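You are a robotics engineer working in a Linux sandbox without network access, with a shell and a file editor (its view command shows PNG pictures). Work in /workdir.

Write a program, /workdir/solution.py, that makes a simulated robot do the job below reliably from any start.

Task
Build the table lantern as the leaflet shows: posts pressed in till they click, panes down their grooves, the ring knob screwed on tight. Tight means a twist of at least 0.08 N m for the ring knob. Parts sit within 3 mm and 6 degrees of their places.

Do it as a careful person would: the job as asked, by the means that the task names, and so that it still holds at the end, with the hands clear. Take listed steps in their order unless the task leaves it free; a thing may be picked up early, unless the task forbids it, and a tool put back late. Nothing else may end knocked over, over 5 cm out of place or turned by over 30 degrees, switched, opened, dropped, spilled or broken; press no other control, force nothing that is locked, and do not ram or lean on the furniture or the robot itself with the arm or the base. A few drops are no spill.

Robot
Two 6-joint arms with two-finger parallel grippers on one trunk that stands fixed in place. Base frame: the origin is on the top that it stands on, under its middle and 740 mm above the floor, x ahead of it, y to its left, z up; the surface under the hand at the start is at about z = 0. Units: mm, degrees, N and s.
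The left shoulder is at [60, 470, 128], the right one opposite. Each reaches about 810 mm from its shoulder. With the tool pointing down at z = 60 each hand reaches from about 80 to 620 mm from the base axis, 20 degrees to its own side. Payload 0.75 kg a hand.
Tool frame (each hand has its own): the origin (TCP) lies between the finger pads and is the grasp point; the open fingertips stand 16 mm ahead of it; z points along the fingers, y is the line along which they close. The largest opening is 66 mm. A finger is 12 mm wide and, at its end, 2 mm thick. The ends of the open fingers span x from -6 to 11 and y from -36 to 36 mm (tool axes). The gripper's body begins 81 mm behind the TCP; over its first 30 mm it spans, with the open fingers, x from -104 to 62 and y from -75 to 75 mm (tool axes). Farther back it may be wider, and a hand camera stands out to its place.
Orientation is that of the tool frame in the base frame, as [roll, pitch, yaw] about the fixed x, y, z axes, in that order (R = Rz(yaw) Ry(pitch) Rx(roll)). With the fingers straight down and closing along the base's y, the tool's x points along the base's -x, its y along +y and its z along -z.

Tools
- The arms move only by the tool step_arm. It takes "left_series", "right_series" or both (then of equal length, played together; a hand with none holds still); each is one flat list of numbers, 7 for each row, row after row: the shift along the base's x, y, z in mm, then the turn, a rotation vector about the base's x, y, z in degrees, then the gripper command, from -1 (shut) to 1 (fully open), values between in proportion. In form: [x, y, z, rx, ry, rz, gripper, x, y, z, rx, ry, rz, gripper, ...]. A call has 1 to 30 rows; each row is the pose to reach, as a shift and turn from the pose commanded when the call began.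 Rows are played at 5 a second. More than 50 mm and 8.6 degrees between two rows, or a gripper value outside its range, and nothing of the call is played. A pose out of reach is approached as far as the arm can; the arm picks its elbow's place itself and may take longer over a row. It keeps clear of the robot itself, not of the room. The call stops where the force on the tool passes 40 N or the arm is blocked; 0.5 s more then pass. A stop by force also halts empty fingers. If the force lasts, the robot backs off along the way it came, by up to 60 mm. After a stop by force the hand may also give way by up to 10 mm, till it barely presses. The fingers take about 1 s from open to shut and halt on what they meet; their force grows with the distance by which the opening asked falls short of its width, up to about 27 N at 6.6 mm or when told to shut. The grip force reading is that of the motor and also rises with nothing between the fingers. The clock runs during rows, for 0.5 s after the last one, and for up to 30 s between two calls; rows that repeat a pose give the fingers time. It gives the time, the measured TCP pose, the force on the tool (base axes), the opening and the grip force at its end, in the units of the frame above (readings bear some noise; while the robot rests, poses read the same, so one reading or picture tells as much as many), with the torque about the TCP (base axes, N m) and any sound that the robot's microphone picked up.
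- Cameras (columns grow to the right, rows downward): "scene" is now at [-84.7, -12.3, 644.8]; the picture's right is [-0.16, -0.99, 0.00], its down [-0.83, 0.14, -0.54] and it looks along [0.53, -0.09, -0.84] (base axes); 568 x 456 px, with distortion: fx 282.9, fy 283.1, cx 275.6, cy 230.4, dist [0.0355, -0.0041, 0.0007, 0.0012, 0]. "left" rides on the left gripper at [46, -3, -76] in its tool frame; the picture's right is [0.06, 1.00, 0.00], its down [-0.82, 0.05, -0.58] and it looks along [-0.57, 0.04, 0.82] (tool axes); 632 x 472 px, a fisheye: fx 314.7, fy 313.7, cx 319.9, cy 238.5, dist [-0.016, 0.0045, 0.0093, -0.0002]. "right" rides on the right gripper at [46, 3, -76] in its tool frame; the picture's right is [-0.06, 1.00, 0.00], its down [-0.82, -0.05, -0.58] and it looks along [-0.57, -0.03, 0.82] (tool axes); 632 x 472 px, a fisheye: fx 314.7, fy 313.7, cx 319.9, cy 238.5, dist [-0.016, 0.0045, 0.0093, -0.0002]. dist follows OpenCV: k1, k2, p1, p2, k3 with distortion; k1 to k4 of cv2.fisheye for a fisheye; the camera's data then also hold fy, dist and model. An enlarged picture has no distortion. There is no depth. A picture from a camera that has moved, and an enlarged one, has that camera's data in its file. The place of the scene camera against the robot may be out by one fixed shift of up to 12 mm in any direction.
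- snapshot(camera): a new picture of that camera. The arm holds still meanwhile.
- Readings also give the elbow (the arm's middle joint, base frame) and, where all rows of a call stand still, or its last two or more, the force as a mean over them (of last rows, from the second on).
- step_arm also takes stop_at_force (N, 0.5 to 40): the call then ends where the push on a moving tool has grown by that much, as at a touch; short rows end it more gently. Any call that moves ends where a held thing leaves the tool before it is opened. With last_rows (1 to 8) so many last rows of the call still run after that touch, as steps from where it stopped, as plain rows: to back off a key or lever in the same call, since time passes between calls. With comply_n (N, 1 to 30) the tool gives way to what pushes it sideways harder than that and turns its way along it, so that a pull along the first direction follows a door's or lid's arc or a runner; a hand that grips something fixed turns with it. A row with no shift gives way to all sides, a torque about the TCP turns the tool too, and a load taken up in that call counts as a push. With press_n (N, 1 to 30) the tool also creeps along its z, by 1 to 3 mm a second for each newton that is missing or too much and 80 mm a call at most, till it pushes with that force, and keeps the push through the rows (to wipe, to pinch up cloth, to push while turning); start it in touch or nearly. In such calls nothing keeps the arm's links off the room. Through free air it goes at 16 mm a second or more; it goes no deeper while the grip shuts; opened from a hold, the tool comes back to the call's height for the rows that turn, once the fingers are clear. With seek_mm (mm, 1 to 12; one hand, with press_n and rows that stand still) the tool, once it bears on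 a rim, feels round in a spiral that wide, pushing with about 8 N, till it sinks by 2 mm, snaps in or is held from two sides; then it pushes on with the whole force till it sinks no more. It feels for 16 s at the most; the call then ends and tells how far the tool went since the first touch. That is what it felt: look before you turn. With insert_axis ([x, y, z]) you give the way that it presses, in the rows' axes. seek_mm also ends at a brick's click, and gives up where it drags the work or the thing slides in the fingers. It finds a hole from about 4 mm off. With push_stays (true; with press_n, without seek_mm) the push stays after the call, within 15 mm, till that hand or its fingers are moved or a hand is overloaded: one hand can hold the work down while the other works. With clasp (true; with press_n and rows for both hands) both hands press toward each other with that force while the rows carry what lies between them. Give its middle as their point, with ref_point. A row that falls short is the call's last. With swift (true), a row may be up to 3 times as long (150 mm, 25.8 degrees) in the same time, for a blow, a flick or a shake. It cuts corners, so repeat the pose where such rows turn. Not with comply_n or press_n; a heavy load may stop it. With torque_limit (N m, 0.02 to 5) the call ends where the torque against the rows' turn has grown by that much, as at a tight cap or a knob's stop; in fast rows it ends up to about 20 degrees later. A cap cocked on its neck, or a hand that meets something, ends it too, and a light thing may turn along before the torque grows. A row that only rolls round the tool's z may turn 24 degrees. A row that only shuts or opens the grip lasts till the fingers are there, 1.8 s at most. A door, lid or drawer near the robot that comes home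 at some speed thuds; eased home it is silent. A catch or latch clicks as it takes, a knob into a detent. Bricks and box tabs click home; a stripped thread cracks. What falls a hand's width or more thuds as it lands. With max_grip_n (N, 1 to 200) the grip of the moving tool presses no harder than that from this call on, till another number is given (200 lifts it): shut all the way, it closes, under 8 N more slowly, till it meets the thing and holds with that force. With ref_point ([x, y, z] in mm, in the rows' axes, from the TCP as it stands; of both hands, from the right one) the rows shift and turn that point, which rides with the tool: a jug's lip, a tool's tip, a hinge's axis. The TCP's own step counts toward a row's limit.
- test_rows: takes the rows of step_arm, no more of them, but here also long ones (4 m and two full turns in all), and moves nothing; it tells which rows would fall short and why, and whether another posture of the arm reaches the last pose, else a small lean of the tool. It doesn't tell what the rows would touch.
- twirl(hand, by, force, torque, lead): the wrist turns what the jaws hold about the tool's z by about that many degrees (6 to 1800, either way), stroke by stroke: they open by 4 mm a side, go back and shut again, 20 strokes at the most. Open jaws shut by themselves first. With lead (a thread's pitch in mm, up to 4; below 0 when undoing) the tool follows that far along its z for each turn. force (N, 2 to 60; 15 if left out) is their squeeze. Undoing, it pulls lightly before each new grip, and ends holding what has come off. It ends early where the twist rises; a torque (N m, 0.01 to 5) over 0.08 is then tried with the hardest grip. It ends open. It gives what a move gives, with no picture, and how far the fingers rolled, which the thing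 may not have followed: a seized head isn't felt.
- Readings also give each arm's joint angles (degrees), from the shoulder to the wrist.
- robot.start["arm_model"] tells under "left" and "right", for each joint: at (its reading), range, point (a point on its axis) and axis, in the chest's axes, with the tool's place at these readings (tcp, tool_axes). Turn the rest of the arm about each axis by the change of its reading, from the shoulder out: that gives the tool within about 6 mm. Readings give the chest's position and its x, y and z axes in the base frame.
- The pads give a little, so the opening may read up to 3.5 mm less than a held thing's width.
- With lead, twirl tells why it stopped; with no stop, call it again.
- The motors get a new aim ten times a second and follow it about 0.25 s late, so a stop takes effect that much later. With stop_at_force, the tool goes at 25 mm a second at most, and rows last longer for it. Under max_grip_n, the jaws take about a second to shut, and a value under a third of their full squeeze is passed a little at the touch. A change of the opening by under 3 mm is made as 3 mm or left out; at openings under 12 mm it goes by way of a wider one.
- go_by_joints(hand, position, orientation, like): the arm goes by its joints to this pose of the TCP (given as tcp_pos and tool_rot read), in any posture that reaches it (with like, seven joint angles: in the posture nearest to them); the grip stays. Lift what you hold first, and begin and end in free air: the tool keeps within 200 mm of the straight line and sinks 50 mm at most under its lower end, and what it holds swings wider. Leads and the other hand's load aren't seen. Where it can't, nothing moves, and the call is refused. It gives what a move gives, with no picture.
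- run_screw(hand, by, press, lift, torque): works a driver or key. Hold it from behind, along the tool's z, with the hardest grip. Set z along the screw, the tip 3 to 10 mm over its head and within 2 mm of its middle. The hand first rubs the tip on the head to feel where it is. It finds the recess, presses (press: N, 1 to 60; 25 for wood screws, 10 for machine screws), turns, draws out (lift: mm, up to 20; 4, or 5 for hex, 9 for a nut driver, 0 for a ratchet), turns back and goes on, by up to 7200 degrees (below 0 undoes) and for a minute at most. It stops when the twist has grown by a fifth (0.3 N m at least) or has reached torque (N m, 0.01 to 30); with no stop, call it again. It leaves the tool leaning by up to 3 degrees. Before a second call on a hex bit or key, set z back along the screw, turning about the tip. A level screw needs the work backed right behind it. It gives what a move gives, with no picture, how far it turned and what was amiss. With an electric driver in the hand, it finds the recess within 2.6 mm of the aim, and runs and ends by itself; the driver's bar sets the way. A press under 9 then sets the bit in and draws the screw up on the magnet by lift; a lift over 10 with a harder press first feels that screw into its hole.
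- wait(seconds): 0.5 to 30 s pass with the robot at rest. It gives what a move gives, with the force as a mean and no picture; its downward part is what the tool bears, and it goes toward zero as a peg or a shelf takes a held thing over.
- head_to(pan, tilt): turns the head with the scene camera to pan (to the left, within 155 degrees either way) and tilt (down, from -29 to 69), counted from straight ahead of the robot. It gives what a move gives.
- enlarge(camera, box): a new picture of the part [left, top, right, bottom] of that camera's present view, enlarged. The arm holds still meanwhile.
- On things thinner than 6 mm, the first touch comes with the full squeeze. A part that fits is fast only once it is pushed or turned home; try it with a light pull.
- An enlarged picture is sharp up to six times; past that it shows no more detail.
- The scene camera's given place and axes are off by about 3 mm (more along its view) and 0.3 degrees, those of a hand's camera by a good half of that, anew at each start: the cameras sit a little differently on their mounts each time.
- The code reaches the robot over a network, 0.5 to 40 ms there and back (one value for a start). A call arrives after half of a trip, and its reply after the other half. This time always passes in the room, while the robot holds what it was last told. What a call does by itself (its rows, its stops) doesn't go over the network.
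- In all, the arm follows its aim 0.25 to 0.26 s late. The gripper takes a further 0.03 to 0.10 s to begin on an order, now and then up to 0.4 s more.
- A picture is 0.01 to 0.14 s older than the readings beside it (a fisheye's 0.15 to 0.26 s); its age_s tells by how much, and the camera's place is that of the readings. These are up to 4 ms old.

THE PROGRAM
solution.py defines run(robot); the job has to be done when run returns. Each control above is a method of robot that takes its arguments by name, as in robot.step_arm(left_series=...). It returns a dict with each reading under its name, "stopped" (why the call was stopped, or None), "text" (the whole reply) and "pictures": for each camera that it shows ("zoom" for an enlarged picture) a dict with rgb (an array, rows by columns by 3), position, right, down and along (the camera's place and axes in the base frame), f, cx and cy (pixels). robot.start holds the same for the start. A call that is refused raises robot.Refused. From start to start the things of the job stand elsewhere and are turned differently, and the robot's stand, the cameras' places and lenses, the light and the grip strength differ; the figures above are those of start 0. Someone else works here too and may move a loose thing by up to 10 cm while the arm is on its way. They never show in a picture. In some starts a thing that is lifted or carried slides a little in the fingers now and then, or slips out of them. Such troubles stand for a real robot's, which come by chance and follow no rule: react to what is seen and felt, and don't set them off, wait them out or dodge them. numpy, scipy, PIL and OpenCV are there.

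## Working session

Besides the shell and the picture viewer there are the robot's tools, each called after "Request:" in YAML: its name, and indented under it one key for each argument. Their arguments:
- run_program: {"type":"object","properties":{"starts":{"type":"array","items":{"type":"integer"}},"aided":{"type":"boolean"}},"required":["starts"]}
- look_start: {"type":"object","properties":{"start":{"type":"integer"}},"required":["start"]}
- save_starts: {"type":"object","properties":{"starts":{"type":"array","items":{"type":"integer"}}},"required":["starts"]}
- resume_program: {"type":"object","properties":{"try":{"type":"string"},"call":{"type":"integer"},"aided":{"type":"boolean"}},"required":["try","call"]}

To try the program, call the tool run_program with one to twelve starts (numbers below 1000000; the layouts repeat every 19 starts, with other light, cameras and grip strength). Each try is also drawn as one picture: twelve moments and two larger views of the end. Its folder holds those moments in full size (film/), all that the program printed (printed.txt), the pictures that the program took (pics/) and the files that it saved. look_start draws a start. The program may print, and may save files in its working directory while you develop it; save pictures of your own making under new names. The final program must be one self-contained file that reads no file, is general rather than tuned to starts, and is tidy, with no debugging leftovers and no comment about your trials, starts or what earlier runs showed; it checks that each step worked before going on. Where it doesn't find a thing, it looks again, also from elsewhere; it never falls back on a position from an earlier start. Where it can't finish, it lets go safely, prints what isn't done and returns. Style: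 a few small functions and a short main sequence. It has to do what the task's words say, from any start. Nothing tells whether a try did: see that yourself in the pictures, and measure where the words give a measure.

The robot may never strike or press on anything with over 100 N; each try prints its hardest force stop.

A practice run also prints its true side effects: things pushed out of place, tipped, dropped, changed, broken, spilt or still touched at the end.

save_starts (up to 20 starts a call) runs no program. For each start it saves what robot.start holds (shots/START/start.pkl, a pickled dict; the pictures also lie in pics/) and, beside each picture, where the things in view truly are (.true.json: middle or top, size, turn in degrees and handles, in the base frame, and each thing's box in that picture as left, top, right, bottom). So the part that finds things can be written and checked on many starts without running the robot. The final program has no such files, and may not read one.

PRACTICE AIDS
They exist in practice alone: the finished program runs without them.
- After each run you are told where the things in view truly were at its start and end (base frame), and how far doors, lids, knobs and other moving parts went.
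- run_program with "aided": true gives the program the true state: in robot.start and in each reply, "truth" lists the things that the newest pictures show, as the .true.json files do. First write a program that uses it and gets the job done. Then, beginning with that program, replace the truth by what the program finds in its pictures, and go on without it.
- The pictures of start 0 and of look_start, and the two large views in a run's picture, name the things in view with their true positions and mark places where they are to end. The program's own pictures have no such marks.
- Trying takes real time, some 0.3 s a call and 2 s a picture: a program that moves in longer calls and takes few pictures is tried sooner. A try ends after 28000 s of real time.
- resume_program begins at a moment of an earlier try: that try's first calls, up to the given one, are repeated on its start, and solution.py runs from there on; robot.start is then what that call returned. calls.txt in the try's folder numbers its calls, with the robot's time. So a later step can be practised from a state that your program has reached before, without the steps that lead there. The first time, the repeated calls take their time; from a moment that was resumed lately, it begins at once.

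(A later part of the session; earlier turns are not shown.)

```bash
cd /workdir && ls && ls src dev && wc -l src/*.py solution.py && cat build.py && cat dl.sh lg.py
```

```text
build.py
dev
dl.sh
ed.py
fits.sh
last.sh
lg.py
mont.py
names.py
pano
pics
runs
shots
solution.py
src
start0
dev:
__pycache__
an2.py
an2b.py
an3.py
basic.py
dims.py
dims2.py
dims3.py
dims4.py
drops.py
hooks.py
lay.py
pano.py
plot.py
replay.py
selfcol.py
selfcol2.py
selfcol3.py
side.py
site.py
srch.py
stat.py
stiff.py
torture.py
x1.py
x10.py
x11.py
x12.py
x2.py
x3.py
x4.py
x5.py
x6.py
x7.py
x8.py
x9.py

src:
a_geo.py
b2_parts.py
b_shapes.py
c_vision.py
d_kin.py
e_world.py
f_arm.py
g_plan.py
h_parts.py
j_job.py
    75 src/a_geo.py
    99 src/b2_parts.py
    74 src/b_shapes.py
   201 src/c_vision.py
    64 src/d_kin.py
   227 src/e_world.py
   180 src/f_arm.py
    95 src/g_plan.py
   248 src/h_parts.py
   539 src/j_job.py
  1935 solution.py
  3737 total
import sys,glob
s=''.join(open(f).read() for f in sorted(glob.glob('/workdir/src/*.py')) )
s=''.join(open(f).read() for f in sorted(glob.glob('/workdir/src/*.py'),key=lambda f:f.replace('b2_','b_z')))
for f in sys.argv[1:]: s+='\n\n'+open(f).read()
open('/workdir/solution.py','w').write(s)
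print(len(s.splitlines()),'lines')
import runpy;runpy.run_path('/workdir/solution.py')
#!/bin/bash
# dl.sh run : what happened after drops
for d in /workdir/runs/$1*; do echo "#### $(basename $d)"; grep -E "DROP|inspect|TROUBLE|^ way [0-9]{2}|^ way [5-9]|shove|dbg ends|^== 1?[0-9] |Trace|Error" $d/log.txt | grep -v "dropped for practice" | sed 's/  */ /g; s/; the commanded.*one//; s/ r[0-9]*$//; s/ t[0-9]*$//; s/\(0\.[0-9][0-9]\)[0-9]*/\1/g; s/\[ /[/g; s/ way \([0-9.]*\).*/ way \1/; s/^== \([0-9]*\).*/==\1/; s/ inspected \(True\|False\).* c/ \1 c/; s/at row.*of [0-9]*//' | tr -d '\n' | sed 's/ DROP/\nDROP/g; s/ inspect /\n  ?/g; s/ TROUBLE/\n  T:/g; s/ shove /\n  shove /g' | cut -c1-200 ; echo; done
#!/usr/bin/env python3
"""lg.py RUN [from_step [to_step]] [-a]: compact log"""
import sys,re,glob
a=[x for x in sys.argv[1:] if x[0]!='-'];full='-a' in sys.argv;brief='-b' in sys.argv
d=a[0] if '/' in a[0] else sorted(glob.glob('/workdir/runs/*'+a[0]) or glob.glob('/workdir/runs/*'+a[0]+'*'))[-1]
lo,hi=(list(map(int,a[1:]))+[-1,99][len(a)-1:])[:2];step=-1
for l in open(d+'/log.txt'):
    l=l.rstrip()
    m=re.match(r'== (\d+|base)',l)
    if m: step=0 if m[1]=='base' else int(m[1])
    if not lo<=step<=hi: continue
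    if not full:
        m=re.match(r'  \[(\d+) c\d+\] \S+>[a-z ]+ ([\d./]+) n\d+ .*chi(\d+)',l)
        if m and 'NO' not in l and float(m[2].split('/')[-1])>(.52 if brief else .6) and int(m[3])<(60 if brief else 30): continue
        if 'hidden' in l or l.startswith((' peer',' put_in')) or ('dbg' in l and step==0): continue
        if brief and l.startswith((' hover',' grabbed',' lifted',' down','   ~~ [\'heard: snap')) or brief and l.startswith(' enter True'): continue
        l=l.split(' sd[')[0]+(' NO' if l.endswith('NO') else '') if ' sd[' in l else l
    print(re.sub(r' +',' ',l).replace('[ ','[').replace('. ',' ')[:210])
```

Request:
run_program:
  starts: [19,20,21,22,23,24,25,26,27,28,29,30]

```text
start 19: the program ran to its end; ended at 1054 s after 657 calls; force stops 0; side effects: none; picture: runs/043_start19/film.png
truly, at the start (base frame, mm): cast lantern base middle [307.0, -36.0, 17.0], turned -45.0 degrees; snowflake pane middle [424.0, 299.0, 64.0], turned -2.0 degrees; snowflake pane middle [423.0, 249.0, 64.0], turned -2.0 degrees; snowflake pane middle [422.0, 199.0, 64.0], turned -2.0 degrees; snowflake pane middle [420.0, 149.0, 64.0], turned -2.0 degrees; beeswax candle middle [157.0, -289.0, 35.0], turned -110.0 degrees; top frame middle [317.0, -221.0, 6.0], turned -82.0 degrees; lantern roof middle [259.0, -427.0, 38.0], turned 37.0 degrees; corner post middle [261.0, 308.0, 76.0], turned -111.0 degrees; corner post middle [243.0, 261.0, 76.0], turned -111.0 degrees; corner post middle [225.0, 214.0, 76.0], turned -111.0 degrees; corner post middle [207.0, 168.0, 76.0], turned -111.0 degrees; ring knob middle [462.0, -111.0, 8.0], turned 93.0 degrees; post board middle [234.0, 238.0, 11.0], turned -111.0 degrees;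 pane board middle [422.0, 222.0, 13.0], turned -92.0 degrees; lantern leaflet middle [617.0, 22.0, 133.0], turned -92.0 degrees
truly, at the end (base frame, mm): cast lantern base middle [291.0, 39.0, 17.0], turned -38.0 degrees; snowflake pane middle [253.0, 70.0, 81.0], turned -128.0 degrees; snowflake pane middle [260.0, -1.0, 81.0], turned -39.0 degrees; snowflake pane middle [331.0, 8.0, 81.0], turned -129.0 degrees; snowflake pane middle [323.0, 77.0, 81.0], turned -38.0 degrees; beeswax candle middle [291.0, 39.0, 59.0], turned 119.0 degrees; top frame middle [291.0, 39.0, 145.0], turned -39.0 degrees; lantern roof middle [291.0, 39.0, 181.0], turned -130.0 degrees; corner post middle [283.0, 109.0, 79.0], turned -129.0 degrees; corner post middle [221.0, 31.0, 79.0], turned -38.0 degrees; corner post middle [299.0, -31.0, 79.0], turned -38.0 degrees; corner post middle [362.0, 47.0, 79.0], turned -38.0 degrees; ring knob middle [291.0, 39.0, 232.0], turned 98.0 degrees; post board middle [233.0, 238.0, 11.0], turned -111.0 degrees; pane board middle [422.0, 222.0, 13.0], turned -91.0 degrees; lantern leaflet middle [617.0, 22.0, 133.0], turned -92.0 degrees
Trouble: the fingers have missed the ring knob
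END c657 t1053 r2142 step 12

start 20: the program ran to its end; ended at 1013 s after 598 calls; force stops 0; side effects: none; picture: runs/043_start20/film.png
truly, at the start (base frame, mm): cast lantern base middle [218.0, 14.0, 17.0], turned -43.0 degrees; snowflake pane middle [320.0, 331.0, 64.0], turned -7.0 degrees; snowflake pane middle [314.0, 282.0, 64.0], turned -7.0 degrees; snowflake pane middle [307.0, 232.0, 64.0], turned -7.0 degrees; snowflake pane middle [301.0, 183.0, 64.0], turned -7.0 degrees; beeswax candle middle [422.0, -267.0, 35.0], turned 101.0 degrees; top frame middle [245.0, -374.0, 6.0], turned 4.0 degrees; lantern roof middle [253.0, -183.0, 38.0], turned -93.0 degrees; corner post middle [165.0, 371.0, 76.0], turned -113.0 degrees; corner post middle [146.0, 325.0, 76.0], turned -113.0 degrees; corner post middle [127.0, 279.0, 76.0], turned -113.0 degrees; corner post middle [107.0, 233.0, 76.0], turned -113.0 degrees; ring knob middle [107.0, -148.0, 8.0], turned 148.0 degrees; pane board middle [310.0, 255.0, 13.0], turned -97.0 degrees; lantern leaflet middle [520.0, 34.0, 133.0], turned -86.0 degrees; post board middle [136.0, 302.0, 11.0], turned -113.0 degrees
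truly, at the end (base frame, mm): cast lantern base middle [249.0, 49.0, 17.0], turned -12.0 degrees; snowflake pane middle [200.0, 60.0, 81.0], turned -102.0 degrees; snowflake pane middle [238.0, 0.0, 81.0], turned -12.0 degrees; snowflake pane middle [298.0, 39.0, 81.0], turned -102.0 degrees; snowflake pane middle [259.0, 98.0, 81.0], turned -12.0 degrees; beeswax candle middle [249.0, 50.0, 59.0], turned 180.0 degrees; top frame middle [249.0, 49.0, 145.0], turned -103.0 degrees; lantern roof middle [249.0, 49.0, 181.0], turned -103.0 degrees; corner post middle [308.0, 88.0, 79.0], turned -102.0 degrees; corner post middle [189.0, 11.0, 79.0], turned -102.0 degrees; corner post middle [287.0, -10.0, 79.0], turned -102.0 degrees; corner post middle [210.0, 109.0, 79.0], turned -102.0 degrees; ring knob middle [249.0, 49.0, 232.0], turned -87.0 degrees; lantern leaflet middle [520.0, 34.0, 133.0], turned -86.0 degrees; pane board middle [310.0, 255.0, 13.0], turned -97.0 degrees; post board middle [136.0, 302.0, 11.0], turned -113.0 degrees
END c598 t1013 r2027 step 12

start 21: the program ran to its end; ended at 1094 s after 675 calls; force stops 0; side effects: none; picture: runs/043_start21/film.png
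truly, at the start (base frame, mm): cast lantern base middle [285.0, 95.0, 17.0], turned -136.0 degrees; snowflake pane middle [322.0, 419.0, 64.0], turned -4.0 degrees; snowflake pane middle [318.0, 369.0, 64.0], turned -4.0 degrees; snowflake pane middle [315.0, 319.0, 64.0], turned -4.0 degrees; snowflake pane middle [311.0, 269.0, 64.0], turned -4.0 degrees; beeswax candle middle [78.0, -316.0, 35.0], turned -105.0 degrees; top frame middle [156.0, -90.0, 6.0], turned 102.0 degrees; lantern roof middle [324.0, -94.0, 38.0], turned 125.0 degrees; corner post middle [60.0, 256.0, 76.0], turned -111.0 degrees; corner post middle [42.0, 209.0, 76.0], turned -111.0 degrees; corner post middle [24.0, 163.0, 76.0], turned -111.0 degrees; corner post middle [6.0, 116.0, 76.0], turned -111.0 degrees; ring knob middle [290.0, -221.0, 8.0], turned -143.0 degrees; lantern leaflet middle [525.0, 41.0, 133.0], turned -89.0 degrees; pane board middle [316.0, 342.0, 13.0], turned -94.0 degrees; post board middle [33.0, 186.0, 11.0], turned -111.0 degrees
truly, at the end (base frame, mm): cast lantern base middle [284.0, 114.0, 17.0], turned -115.0 degrees; snowflake pane middle [239.0, 135.0, 81.0], turned -115.0 degrees; snowflake pane middle [262.0, 69.0, 81.0], turned -25.0 degrees; snowflake pane middle [329.0, 93.0, 81.0], turned -115.0 degrees; snowflake pane middle [305.0, 159.0, 81.0], turned -25.0 degrees; beeswax candle middle [284.0, 114.0, 59.0], turned 139.0 degrees; top frame middle [284.0, 114.0, 145.0], turned 155.0 degrees; lantern roof middle [284.0, 114.0, 181.0], turned 154.0 degrees; corner post middle [308.0, 47.0, 79.0], turned -25.0 degrees; corner post middle [350.0, 138.0, 79.0], turned -24.0 degrees; corner post middle [217.0, 89.0, 79.0], turned -25.0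 degrees; corner post middle [259.0, 180.0, 79.0], turned -115.0 degrees; ring knob middle [284.0, 114.0, 232.0], turned -79.0 degrees; lantern leaflet middle [525.0, 41.0, 133.0], turned -89.0 degrees; pane board middle [316.0, 342.0, 13.0], turned -94.0 degrees; post board middle [33.0, 186.0, 11.0], turned -111.0 degrees
Trouble: no clear way for the right arm
Trouble: no clear way for the right arm
Trouble: no clear way for the right arm
Trouble: no clear way for the right arm
END c675 t1094 r2287 step 12

start 22: the program ran to its end; ended at 1090 s after 668 calls; force stops 0; side effects: none; picture: runs/043_start22/film.png
truly, at the start (base frame, mm): cast lantern base middle [212.0, 26.0, 17.0], turned 39.0 degrees; snowflake pane middle [383.0, 376.0, 64.0], turned -9.0 degrees; snowflake pane middle [375.0, 326.0, 64.0], turned -9.0 degrees; snowflake pane middle [367.0, 277.0, 64.0], turned -9.0 degrees; snowflake pane middle [359.0, 228.0, 64.0], turned -9.0 degrees; beeswax candle middle [195.0, -303.0, 35.0], turned 161.0 degrees; top frame middle [139.0, -179.0, 6.0], turned -176.0 degrees; lantern roof middle [375.0, -184.0, 38.0], turned -60.0 degrees; corner post middle [196.0, 308.0, 76.0], turned -124.0 degrees; corner post middle [168.0, 266.0, 76.0], turned -124.0 degrees; corner post middle [141.0, 225.0, 76.0], turned -124.0 degrees; corner post middle [113.0, 183.0, 76.0], turned -124.0 degrees; ring knob middle [392.0, -332.0, 8.0], turned 67.0 degrees; pane board middle [371.0, 300.0, 13.0], turned -99.0 degrees; post board middle [155.0, 246.0, 11.0], turned -124.0 degrees; lantern leaflet middle [581.0, 9.0, 133.0], turned -89.0 degrees
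truly, at the end (base frame, mm): cast lantern base middle [253.0, 53.0, 17.0], turned 72.0 degrees; snowflake pane middle [206.0, 69.0, 81.0], turned -108.0 degrees; snowflake pane middle [238.0, 6.0, 81.0], turned -18.0 degrees; snowflake pane middle [301.0, 38.0, 81.0], turned -108.0 degrees; snowflake pane middle [269.0, 102.0, 81.0], turned -18.0 degrees; beeswax candle middle [253.0, 53.0, 59.0], turned 52.0 degrees; top frame middle [253.0, 53.0, 145.0], turned 72.0 degrees; lantern roof middle [253.0, 53.0, 181.0], turned -19.0 degrees; corner post middle [191.0, 21.0, 79.0], turned -108.0 degrees; corner post middle [286.0, -10.0, 79.0], turned -108.0 degrees; corner post middle [316.0, 86.0, 79.0], turned -17.0 degrees; corner post middle [221.0, 116.0, 79.0], turned -107.0 degrees; ring knob middle [253.0, 53.0, 232.0], turned 93.0 degrees; post board middle [154.0, 247.0, 11.0], turned -124.0 degrees; lantern leaflet middle [581.0, 9.0, 133.0], turned -89.0 degrees; pane board middle [371.0, 300.0, 13.0], turned -99.0 degrees
Trouble: the left arm was stopped in row 9 (left hand): the held thing left the tool; the commanded pose is now the measured one
Trouble: the right arm was stopped in row 5 (right hand): the held thing left the tool; the commanded pose is now the measured one
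END c668 t1090 r2170 step 12

start 23: the program ran to its end; ended at 1003 s after 619 calls; force stops 0; side effects: none; picture: runs/043_start23/film.png
truly, at the start (base frame, mm): cast lantern base middle [157.0, 11.0, 17.0], turned -2.0 degrees; snowflake pane middle [257.0, 394.0, 64.0], turned -3.0 degrees; snowflake pane middle [255.0, 344.0, 64.0], turned -3.0 degrees; snowflake pane middle [253.0, 294.0, 64.0], turned -3.0 degrees; snowflake pane middle [251.0, 244.0, 64.0], turned -3.0 degrees; beeswax candle middle [98.0, -161.0, 35.0], turned -22.0 degrees; top frame middle [253.0, -344.0, 6.0], turned 158.0 degrees; lantern roof middle [228.0, -175.0, 38.0], turned -99.0 degrees; corner post middle [70.0, 316.0, 76.0], turned -100.0 degrees; corner post middle [62.0, 266.0, 76.0], turned -100.0 degrees; corner post middle [53.0, 217.0, 76.0], turned -100.0 degrees; corner post middle [45.0, 168.0, 76.0], turned -100.0 degrees; ring knob middle [291.0, 91.0, 8.0], turned -7.0 degrees; lantern leaflet middle [450.0, -57.0, 133.0], turned -91.0 degrees; pane board middle [254.0, 317.0, 13.0], turned -93.0 degrees; post board middle [58.0, 242.0, 11.0], turned -100.0 degrees
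truly, at the end (base frame, mm): cast lantern base middle [174.0, 91.0, 17.0], turned -15.0 degrees; snowflake pane middle [125.0, 103.0, 81.0], turned 75.0 degrees; snowflake pane middle [222.0, 79.0, 81.0], turned -105.0 degrees; snowflake pane middle [161.0, 43.0, 81.0], turned -15.0 degrees; snowflake pane middle [186.0, 140.0, 81.0], turned -15.0 degrees; beeswax candle middle [174.0, 91.0, 59.0], turned -68.0 degrees; top frame middle [174.0, 91.0, 145.0], turned 75.0 degrees; lantern roof middle [174.0, 91.0, 181.0], turned -106.0 degrees; corner post middle [209.0, 30.0, 79.0], turned -104.0 degrees; corner post middle [112.0, 56.0, 79.0], turned -105.0 degrees; corner post middle [235.0, 127.0, 79.0], turned -105.0 degrees; corner post middle [138.0, 152.0, 79.0], turned -15.0 degrees; ring knob middle [174.0, 91.0, 232.0], turned 85.0 degrees; post board middle [57.0, 243.0, 11.0], turned -100.0 degrees; pane board middle [254.0, 317.0, 13.0], turned -92.0 degrees; lantern leaflet middle [450.0, -57.0, 133.0], turned -91.0 degrees
END c619 t1003 r2089 step 12

start 24: the program ran to its end; ended at 951 s after 580 calls; force stops 0; side effects: none; picture: runs/043_start24/film.png
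truly, at the start (base frame, mm): cast lantern base middle [305.0, 98.0, 17.0], turned 95.0 degrees; snowflake pane middle [429.0, 368.0, 64.0], turned -6.0 degrees; snowflake pane middle [423.0, 318.0, 64.0], turned -6.0 degrees; snowflake pane middle [418.0, 268.0, 64.0], turned -6.0 degrees; snowflake pane middle [413.0, 219.0, 64.0], turned -6.0 degrees; beeswax candle middle [180.0, -242.0, 35.0], turned -21.0 degrees; top frame middle [356.0, -97.0, 6.0], turned -144.0 degrees; lantern roof middle [473.0, -305.0, 38.0], turned -178.0 degrees; corner post middle [260.0, 374.0, 76.0], turned -108.0 degrees; corner post middle [244.0, 327.0, 76.0], turned -108.0 degrees; corner post middle [229.0, 279.0, 76.0], turned -108.0 degrees; corner post middle [213.0, 232.0, 76.0], turned -108.0 degrees; ring knob middle [231.0, -374.0, 8.0], turned -116.0 degrees; post board middle [237.0, 303.0, 11.0], turned -108.0 degrees; pane board middle [421.0, 291.0, 13.0], turned -96.0 degrees; lantern leaflet middle [617.0, 126.0, 133.0], turned -93.0 degrees
truly, at the end (base frame, mm): cast lantern base middle [260.0, 75.0, 17.0], turned 81.0 degrees; snowflake pane middle [268.0, 125.0, 81.0], turned -9.0 degrees; snowflake pane middle [210.0, 83.0, 81.0], turned -100.0 degrees; snowflake pane middle [252.0, 26.0, 81.0], turned -9.0 degrees; snowflake pane middle [309.0, 68.0, 81.0], turned -99.0 degrees; beeswax candle middle [259.0, 76.0, 59.0], turned -90.0 degrees; top frame middle [260.0, 75.0, 145.0], turned 170.0 degrees; lantern roof middle [260.0, 75.0, 181.0], turned -100.0 degrees; corner post middle [218.0, 133.0, 79.0], turned -99.0 degrees; corner post middle [317.0, 117.0, 79.0], turned -9.0 degrees; corner post middle [202.0, 34.0, 79.0], turned -9.0 degrees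; corner post middle [301.0, 18.0, 79.0], turned -99.0 degrees; ring knob middle [260.0, 75.0, 232.0], turned 96.0 degrees; post board middle [236.0, 303.0, 11.0], turned -108.0 degrees; pane board middle [421.0, 291.0, 13.0], turned -96.0 degrees; lantern leaflet middle [617.0, 126.0, 133.0], turned -93.0 degrees
END c580 t951 r1979 step 12

start 25: the program ran to its end; ended at 1095 s after 663 calls; force stops 0; side effects: none; picture: runs/043_start25/film.png
truly, at the start (base frame, mm): cast lantern base middle [302.0, 104.0, 17.0], turned 15.0 degrees; snowflake pane middle [415.0, 380.0, 64.0], turned -2.0 degrees; snowflake pane middle [413.0, 330.0, 64.0], turned -2.0 degrees; snowflake pane middle [412.0, 280.0, 64.0], turned -2.0 degrees; snowflake pane middle [410.0, 230.0, 64.0], turned -2.0 degrees; beeswax candle middle [432.0, 13.0, 35.0], turned -107.0 degrees; top frame middle [144.0, -266.0, 6.0], turned 143.0 degrees; lantern roof middle [427.0, -212.0, 38.0], turned -90.0 degrees; corner post middle [278.0, 397.0, 76.0], turned -122.0 degrees; corner post middle [251.0, 354.0, 76.0], turned -122.0 degrees; corner post middle [225.0, 312.0, 76.0], turned -122.0 degrees; corner post middle [198.0, 270.0, 76.0], turned -122.0 degrees; ring knob middle [344.0, -80.0, 8.0], turned 131.0 degrees; pane board middle [413.0, 303.0, 13.0], turned -92.0 degrees; post board middle [238.0, 333.0, 11.0], turned -122.0 degrees; lantern leaflet middle [612.0, 65.0, 133.0], turned -90.0 degrees
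truly, at the end (base frame, mm): cast lantern base middle [262.0, 75.0, 17.0], turned -12.0 degrees; snowflake pane middle [272.0, 124.0, 81.0], turned -12.0 degrees; snowflake pane middle [214.0, 85.0, 81.0], turned -102.0 degrees; snowflake pane middle [252.0, 26.0, 81.0], turned -12.0 degrees; snowflake pane middle [312.0, 65.0, 81.0], turned -102.0 degrees; beeswax candle middle [263.0, 75.0, 59.0], turned -150.0 degrees; top frame middle [262.0, 75.0, 145.0], turned -12.0 degrees; lantern roof middle [262.0, 75.0, 181.0], turned -13.0 degrees; corner post middle [203.0, 37.0, 79.0], turned 168.0 degrees; corner post middle [223.0, 134.0, 79.0], turned -102.0 degrees; corner post middle [321.0, 114.0, 79.0], turned -102.0 degrees; corner post middle [301.0, 16.0, 79.0], turned -101.0 degrees; ring knob middle [262.0, 75.0, 232.0], turned 97.0 degrees; post board middle [236.0, 334.0, 11.0], turned -122.0 degrees; pane board middle [412.0, 303.0, 13.0], turned -92.0 degrees; lantern leaflet middle [612.0, 65.0, 133.0], turned -90.0 degrees
Trouble: the left arm was stopped in row 7 (left hand): the held thing left the tool; the commanded pose is now the measured one
END c663 t1095 r2174 step 12

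start 26: the program ran to its end; ended at 1067 s after 694 calls; force stops 0; side effects: none; picture: runs/043_start26/film.png
truly, at the start (base frame, mm): cast lantern base middle [291.0, 15.0, 17.0], turned -20.0 degrees; snowflake pane middle [394.0, 297.0, 64.0], turned 1.0 degrees; snowflake pane middle [394.0, 247.0, 64.0], turned 1.0 degrees; snowflake pane middle [395.0, 197.0, 64.0], turned 1.0 degrees; snowflake pane middle [395.0, 147.0, 64.0], turned 1.0 degrees; beeswax candle middle [194.0, -277.0, 35.0], turned 60.0 degrees; top frame middle [238.0, -168.0, 6.0], turned -93.0 degrees; lantern roof middle [451.0, -326.0, 38.0], turned -107.0 degrees; corner post middle [138.0, 249.0, 76.0], turned -100.0 degrees; corner post middle [129.0, 200.0, 76.0], turned -100.0 degrees; corner post middle [121.0, 150.0, 76.0], turned -100.0 degrees; corner post middle [112.0, 101.0, 76.0], turned -100.0 degrees; ring knob middle [8.0, -264.0, 8.0], turned -42.0 degrees; pane board middle [395.0, 220.0, 13.0], turned -89.0 degrees; post board middle [125.0, 175.0, 11.0], turned -100.0 degrees; lantern leaflet middle [572.0, 24.0, 133.0], turned -91.0 degrees
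truly, at the end (base frame, mm): cast lantern base middle [273.0, 44.0, 17.0], turned -20.0 degrees; snowflake pane middle [227.0, 61.0, 81.0], turned -110.0 degrees; snowflake pane middle [256.0, -3.0, 81.0], turned -21.0 degrees; snowflake pane middle [320.0, 26.0, 81.0], turned -110.0 degrees; snowflake pane middle [291.0, 90.0, 81.0], turned -20.0 degrees; beeswax candle middle [273.0, 43.0, 59.0], turned -77.0 degrees; top frame middle [273.0, 44.0, 145.0], turned 159.0 degrees; lantern roof middle [273.0, 44.0, 181.0], turned -22.0 degrees; corner post middle [303.0, -21.0, 79.0], turned -20.0 degrees; corner post middle [337.0, 73.0, 79.0], turned -21.0 degrees; corner post middle [209.0, 14.0, 79.0], turned -20.0 degrees; corner post middle [244.0, 108.0, 79.0], turned -20.0 degrees; ring knob middle [273.0, 44.0, 232.0], turned 96.0 degrees; post board middle [124.0, 177.0, 11.0], turned -100.0 degrees; pane board middle [395.0, 220.0, 13.0], turned -89.0 degrees; lantern leaflet middle [572.0, 24.0, 133.0], turned -91.0 degrees
END c694 t1067 r2143 step 12

start 27: the program ran to its end; ended at 999 s after 617 calls; force stops 0; side effects: none; picture: runs/043_start27/film.png
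truly, at the start (base frame, mm): cast lantern base middle [210.0, -43.0, 17.0], turned -71.0 degrees; snowflake pane middle [356.0, 328.0, 64.0], turned 7.0 degrees; snowflake pane middle [362.0, 279.0, 64.0], turned 7.0 degrees; snowflake pane middle [368.0, 229.0, 64.0], turned 7.0 degrees; snowflake pane middle [374.0, 179.0, 64.0], turned 7.0 degrees; beeswax candle middle [319.0, -227.0, 35.0], turned -103.0 degrees; top frame middle [122.0, -264.0, 6.0], turned 151.0 degrees; lantern roof middle [397.0, -88.0, 38.0], turned 93.0 degrees; corner post middle [149.0, 230.0, 76.0], turned -125.0 degrees; corner post middle [120.0, 189.0, 76.0], turned -125.0 degrees; corner post middle [91.0, 149.0, 76.0], turned -125.0 degrees; corner post middle [63.0, 108.0, 76.0], turned -125.0 degrees; ring knob middle [251.0, -175.0, 8.0], turned -28.0 degrees; pane board middle [365.0, 252.0, 13.0], turned -83.0 degrees; post board middle [106.0, 169.0, 11.0], turned -125.0 degrees; lantern leaflet middle [576.0, 9.0, 133.0], turned -90.0 degrees
truly, at the end (base frame, mm): cast lantern base middle [249.0, 53.0, 17.0], turned -104.0 degrees; snowflake pane middle [261.0, 101.0, 81.0], turned -14.0 degrees; snowflake pane middle [200.0, 65.0, 81.0], turned -105.0 degrees; snowflake pane middle [236.0, 4.0, 81.0], turned -14.0 degrees; snowflake pane middle [297.0, 40.0, 81.0], turned -105.0 degrees; beeswax candle middle [249.0, 53.0, 59.0], turned -28.0 degrees; top frame middle [249.0, 53.0, 145.0], turned 75.0 degrees; lantern roof middle [249.0, 53.0, 181.0], turned 74.0 degrees; corner post middle [285.0, -8.0, 79.0], turned -105.0 degrees; corner post middle [188.0, 17.0, 79.0], turned -104.0 degrees; corner post middle [310.0, 89.0, 79.0], turned -104.0 degrees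; corner post middle [213.0, 114.0, 79.0], turned -104.0 degrees; ring knob middle [249.0, 53.0, 232.0], turned 93.0 degrees; post board middle [105.0, 171.0, 11.0], turned -125.0 degrees; pane board middle [365.0, 252.0, 13.0], turned -83.0 degrees; lantern leaflet middle [576.0, 9.0, 133.0], turned -90.0 degrees
END c617 t999 r2003 step 12

start 28: the program ran to its end; ended at 1176 s after 754 calls; force stops 0; side effects: none; picture: runs/043_start28/film.png
truly, at the start (base frame, mm): cast lantern base middle [357.0, -45.0, 17.0], turned 167.0 degrees; snowflake pane middle [414.0, 229.0, 64.0], turned 1.0 degrees; snowflake pane middle [415.0, 179.0, 64.0], turned 1.0 degrees; snowflake pane middle [416.0, 129.0, 64.0], turned 1.0 degrees; snowflake pane middle [417.0, 79.0, 64.0], turned 1.0 degrees; beeswax candle middle [207.0, -402.0, 35.0], turned 114.0 degrees; top frame middle [293.0, -206.0, 6.0], turned -95.0 degrees; lantern roof middle [446.0, -255.0, 38.0], turned -94.0 degrees; corner post middle [157.0, 243.0, 76.0], turned -71.0 degrees; corner post middle [173.0, 196.0, 76.0], turned -71.0 degrees; corner post middle [189.0, 149.0, 76.0], turned -71.0 degrees; corner post middle [205.0, 101.0, 76.0], turned -71.0 degrees; ring knob middle [139.0, -209.0, 8.0], turned -95.0 degrees; post board middle [181.0, 172.0, 11.0], turned -71.0 degrees; pane board middle [415.0, 152.0, 13.0], turned -89.0 degrees; lantern leaflet middle [629.0, -113.0, 133.0], turned -90.0 degrees
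truly, at the end (base frame, mm): cast lantern base middle [288.0, 20.0, 17.0], turned -151.0 degrees; snowflake pane middle [244.0, -5.0, 81.0], turned -61.0 degrees; snowflake pane middle [312.0, -24.0, 81.0], turned -151.0 degrees; snowflake pane middle [332.0, 44.0, 81.0], turned -61.0 degrees; snowflake pane middle [264.0, 64.0, 81.0], turned -151.0 degrees; beeswax candle middle [289.0, 20.0, 59.0], turned 25.0 degrees; top frame middle [288.0, 20.0, 145.0], turned -61.0 degrees; lantern roof middle [288.0, 20.0, 181.0], turned -62.0 degrees; corner post middle [269.0, -48.0, 79.0], turned -61.0 degrees; corner post middle [356.0, 1.0, 79.0], turned -61.0 degrees; corner post middle [307.0, 88.0, 79.0], turned -61.0 degrees; corner post middle [220.0, 39.0, 79.0], turned -61.0 degrees; ring knob middle [288.0, 20.0, 232.0], turned 95.0 degrees; pane board middle [415.0, 152.0, 13.0], turned -89.0 degrees; post board middle [180.0, 174.0, 11.0], turned -71.0 degrees; lantern leaflet middle [629.0, -113.0, 133.0], turned -90.0 degrees
END c754 t1176 r2396 step 12

start 29: the program ran to its end; ended at 1038 s after 642 calls; force stops 0; side effects: none; picture: runs/043_start29/film.png
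truly, at the start (base frame, mm): cast lantern base middle [215.0, -37.0, 17.0], turned 12.0 degrees; snowflake pane middle [308.0, 251.0, 64.0], turned -9.0 degrees; snowflake pane middle [299.0, 201.0, 64.0], turned -9.0 degrees; snowflake pane middle [291.0, 152.0, 64.0], turned -9.0 degrees; snowflake pane middle [283.0, 103.0, 64.0], turned -9.0 degrees; beeswax candle middle [222.0, -386.0, 35.0], turned -31.0 degrees; top frame middle [155.0, -259.0, 6.0], turned 15.0 degrees; lantern roof middle [338.0, -228.0, 38.0], turned -96.0 degrees; corner post middle [109.0, 236.0, 76.0], turned -77.0 degrees; corner post middle [120.0, 187.0, 76.0], turned -77.0 degrees; corner post middle [132.0, 138.0, 76.0], turned -77.0 degrees; corner post middle [144.0, 90.0, 76.0], turned -77.0 degrees; ring knob middle [348.0, -470.0, 8.0], turned -30.0 degrees; pane board middle [295.0, 175.0, 13.0], turned -99.0 degrees; lantern leaflet middle [521.0, -30.0, 133.0], turned -90.0 degrees; post board middle [126.0, 163.0, 11.0], turned -77.0 degrees
truly, at the end (base frame, mm): cast lantern base middle [242.0, -22.0, 17.0], turned -2.0 degrees; snowflake pane middle [244.0, 27.0, 81.0], turned -1.0 degrees; snowflake pane middle [193.0, -20.0, 81.0], turned -92.0 degrees; snowflake pane middle [240.0, -72.0, 81.0], turned 178.0 degrees; snowflake pane middle [291.0, -23.0, 81.0], turned -92.0 degrees; beeswax candle middle [243.0, -22.0, 59.0], turned -64.0 degrees; top frame middle [242.0, -22.0, 145.0], turned -92.0 degrees; lantern roof middle [242.0, -22.0, 181.0], turned -93.0 degrees; corner post middle [291.0, -74.0, 79.0], turned -1.0 degrees; corner post middle [191.0, -71.0, 79.0], turned -2.0 degrees; corner post middle [293.0, 26.0, 79.0], turned -1.0 degrees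; corner post middle [193.0, 29.0, 79.0], turned -91.0 degrees; ring knob middle [242.0, -22.0, 232.0], turned -134.0 degrees; pane board middle [295.0, 175.0, 13.0], turned -99.0 degrees; lantern leaflet middle [521.0, -30.0, 133.0], turned -90.0 degrees; post board middle [126.0, 164.0, 11.0], turned -77.0 degrees
END c642 t1038 r2142 step 12

start 30: the program ran to its end; ended at 970 s after 604 calls; force stops 0; side effects: none; picture: runs/043_start30/film.png
truly, at the start (base frame, mm): cast lantern base middle [329.0, 97.0, 17.0], turned -155.0 degrees; snowflake pane middle [373.0, 423.0, 64.0], turned -7.0 degrees; snowflake pane middle [367.0, 374.0, 64.0], turned -7.0 degrees; snowflake pane middle [362.0, 324.0, 64.0], turned -7.0 degrees; snowflake pane middle [356.0, 275.0, 64.0], turned -7.0 degrees; beeswax candle middle [238.0, -221.0, 35.0], turned -131.0 degrees; top frame middle [207.0, -82.0, 6.0], turned -5.0 degrees; lantern roof middle [380.0, -185.0, 38.0], turned -67.0 degrees; corner post middle [59.0, 253.0, 76.0], turned -60.0 degrees; corner post middle [84.0, 209.0, 76.0], turned -60.0 degrees; corner post middle [110.0, 166.0, 76.0], turned -60.0 degrees; corner post middle [135.0, 123.0, 76.0], turned -60.0 degrees; ring knob middle [360.0, -372.0, 8.0], turned 157.0 degrees; pane board middle [364.0, 347.0, 13.0], turned -97.0 degrees; lantern leaflet middle [578.0, 76.0, 133.0], turned -88.0 degrees; post board middle [97.0, 188.0, 11.0], turned -60.0 degrees
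truly, at the end (base frame, mm): cast lantern base middle [287.0, 85.0, 17.0], turned 164.0 degrees; snowflake pane middle [300.0, 133.0, 81.0], turned -16.0 degrees; snowflake pane middle [239.0, 98.0, 81.0], turned -106.0 degrees; snowflake pane middle [274.0, 36.0, 81.0], turned -16.0 degrees; snowflake pane middle [335.0, 72.0, 81.0], turned -106.0 degrees; beeswax candle middle [287.0, 84.0, 59.0], turned -177.0 degrees; top frame middle [287.0, 84.0, 145.0], turned 74.0 degrees; lantern roof middle [287.0, 84.0, 181.0], turned -16.0 degrees; corner post middle [252.0, 146.0, 79.0], turned -16.0 degrees; corner post middle [225.0, 50.0, 79.0], turned -16.0 degrees; corner post middle [348.0, 119.0, 79.0], turned 74.0 degrees; corner post middle [321.0, 23.0, 79.0], turned -15.0 degrees; ring knob middle [287.0, 84.0, 232.0], turned 100.0 degrees; post board middle [96.0, 189.0, 11.0], turned -59.0 degrees; lantern leaflet middle [578.0, 76.0, 133.0], turned -88.0 degrees; pane board middle [364.0, 347.0, 13.0], turned -97.0 degrees
END c604 t970 r2022 step 12
```

```bash
cd /workdir && ./dl.sh 043 && ./lg.py 043_start21 12 | grep -v screw | tail -30; for d in runs/043*; do echo $d; grep screw $d/log.txt | tail -1 | cut -c1-220; done
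```

```text
#### 043_start19
==1==2==3==4==5==6==7==8==9==10==11==12 way 10.7
  T: the fingers have missed the ring knob c607==12 way 21.2
  T: no clear way 

#### 043_start20
==1==2==3==4==5==6==7==8==9==10==11==12 way 26.4
  T: no clear way 

#### 043_start21
==1==2==3==4 way 5.5==5 way 18.6
  T: no clear way ==5 way 18.6
  T: no clear way ==5 way 18.6
  T: no clear way ==5 way 18.4
  T: no clear way ==5 way 19.9==6==7==8==9==10==11==12 way 10.5
  T: no clear way 

#### 043_start22
==1==2==3==4==5==6==7
  T: the left arm was stopped in row 9 (left hand): the held thing left the tool c242
  ?pane pane board [371. 322.1 64. ] [0.5 3. 100. ] truth [] True c260==7==8==9==10
  T: the right arm was stopped in row 5 (right hand): the held thing left the tool c355
  ?top frame None [182. -142. 6.] [0. 0. 100.] truth [] True c385==10==11==12 way 10.3
  T: no clear way 

#### 043_start23
==1==2==3==4==5==6==7==8==9==10==11==12 way 23.5
  T: no clear way 

#### 043_start24
==1==2==3==4==5==6==7==8==9==10==11==12 way 12.1
  T: no clear way 

#### 043_start25
==1
  T: the left arm was stopped in row 7 (left hand): the held thing left the tool c54
  ?candle base [265.1 76.8 59. ] [0. 0. 100.] truth [] False c75
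  ?candle None [334. 54. 35.] [0. 0. 100.] truth [] True c90==1==2==3==4==5==6==7==8==9==10==11==12 way 10.4
  T: no clear way 

#### 043_start26
==1==2==3==4==5==6==7==8==9==10==11==12 way 18.8
  T: no clear way 

#### 043_start27
==1==2==3==4==5 way 5.3==6==7==8==9==10==11==12 way 10.3
  T: no clear way 

#### 043_start28
==1==2==3==4==5==6==7 way 8.9==8==9==10==11==12 way 10.8
  T: no clear way 

#### 043_start29
==1==2==3==4==5==6==7==8 way 8.7==9==10==11==12 way 19.2
  T: no clear way 

#### 043_start30
==1==2==3==4==5==6==7==8==9==10==11==12 way 10.5
  T: no clear way 

== 12 ring knob c446 t840 r1854
 way 10.5 [('right', [0.0, 8.0, -0.0, 62.0, -62.0, 74.0]), ('left', [0.0, -0.0, 32.0, -180.0, 0.0, 0.0])]
 grabbed gap 22.2 hold err [-0.1 -0 0.6 0 -0.1 -0 ] grip 33.5
 lifted 22.2 [-0.5, 0.2, -1.4] [0.04, -0.02, -0.02] c455 t863 r1876
 grabbed gap 5.0 hold err [-0.9 -0 -0.7 -0 0.1 -0 ] grip 33.0
 hover [-0.8 -0.9 13.8 0.1 -0.4 0.2] q [-57.4 12 69 0.2 98.3 -160.4]
 hover [-1.2 -0.8 13.7 0.1 -0.1 0.2] q [-57.4 12.1 68.9 0.3 98.4 -160.4]
 enter False [1.8 0.3 8.9 0.1 0 0.2] [-0.5, 0.7, 5.8] [0.04, 0.01, -0.04]
 hover [-0.4 -0.8 15.8 -0.3 -0 -0.3] q [-57.3 12.4 68 0.1 99.2 -160 ]
 hover [-0.7 -1 12.8 0.5 -0.6 0.1] q [-57.6 11.5 69.9 0.7 97.4 -160.7]
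 enter True [0.3 -0.8 6.3 0.2 0.4 0.1] [-1.8, 3.0, 3.1] [-0.01, -0.03, -0.04]
 down [0.3 -0.8 6.3 0.2 0.4 0.1] [-1.8, 3.0, 3.1] [-0.01, -0.03, -0.04] 5.0
 [240 c508] left>roof 0.83 n899 d[0.7 0.7 0 0.1 -0 2.4] chi45
 [242 c523] left>roof 0.82 n899 d[1 1.6 0.1 0.1 -0.1 2 ] chi37
 [244 c538] left>roof 0.81 n887 d[1.5 0.6 0.1 -0 -0.1 2.3] chi49
 [248 c572] left>roof 0.81 n899 d[0.4 -0.1 -0.1 0.1 0.1 2.1] chi41
 [250 c587] left>roof 0.81 n890 d[0.5 -0.3 0.1 0 -0.1 2.1] chi41
 [262 c673] left>roof 0.79 n899 d[0.6 0.1 0.1 -0.2 0 -2.8] chi120
 [264 c674] right>roof 0.70/0.70 n924 d[0.8 -0.2 0.3 -0.1 0 -0.9] chi39
 dbg sits [0 0 -0.1 0 -0.1 5.5]
 FREE [] c674 t1084 r2277
 TROUBLE no clear way for the left arm c674
END c675 t1094 r2287
runs/043_start19
    dbg screw 240 5.5 [0.03, -0.09, 0.45] [-2.0, 2.1, -0.8] [ 1.6 -0.2 -0.4 -0.4 -0.5]
runs/043_start20
    dbg screw 2200 8.1 [0.0, 0.01, 0.61] [-2.4, 1.2, 2.4] [-0.  -0.4 -0.5  0.3  0.3]
runs/043_start21
    dbg screw 2200 5.5 [0.15, -0.09, 0.42] [-2.8, 0.6, 2.3] [-0.5  0.4 -0.   0.3  0.2]
runs/043_start22
    dbg screw 2220 6.5 [0.02, -0.01, 0.54] [-1.8, -2.4, 4.5] [-0.4  1.2 -0.4  0.6 -0.4]
runs/043_start23
    dbg screw 2200 5.2 [0.01, -0.1, 0.33] [-1.5, 2.2, 2.5] [-0.2  0.1 -0.3 -0.1  0.4]
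runs/043_start24
    dbg screw 2200 5.4 [-0.09, 0.23, 0.62] [-0.2, -0.4, 2.9] [-0.2  0.5 -0.2 -0.2  0.1]
runs/043_start25
    dbg screw 2220 7.4 [-0.04, -0.13, 0.59] [-1.7, 0.6, 0.8] [-1.7  2.1 -0.4  0.6 -0.1]
runs/043_start26
    dbg screw 2220 7.5 [-0.07, 0.09, 0.62] [-2.7, 1.7, 1.0] [ 1.5 -0.7  0.2 -0.6  0.7]
runs/043_start27
    dbg screw 2220 8.0 [-0.13, 0.12, 0.5] [-3.4, 0.6, 0.8] [-0.1  0.6 -0.3  1.2  0.4]
runs/043_start28
    dbg screw 2240 9.9 [-0.12, 0.26, 0.68] [-1.5, 1.3, 4.4] [-1.4  0.7 -0.4 -0.5  0.1]
runs/043_start29
    dbg screw 2220 5.3 [0.07, 0.02, 0.63] [1.2, -3.6, 2.3] [ 0.2 -0.3  0.   0.1 -0.3]
runs/043_start30
    dbg screw 2200 5.1 [0.0, -0.04, 0.35] [-3.1, 1.4, 4.4] [ 0.3  0.1 -0.2  0.6 -0.3]
```

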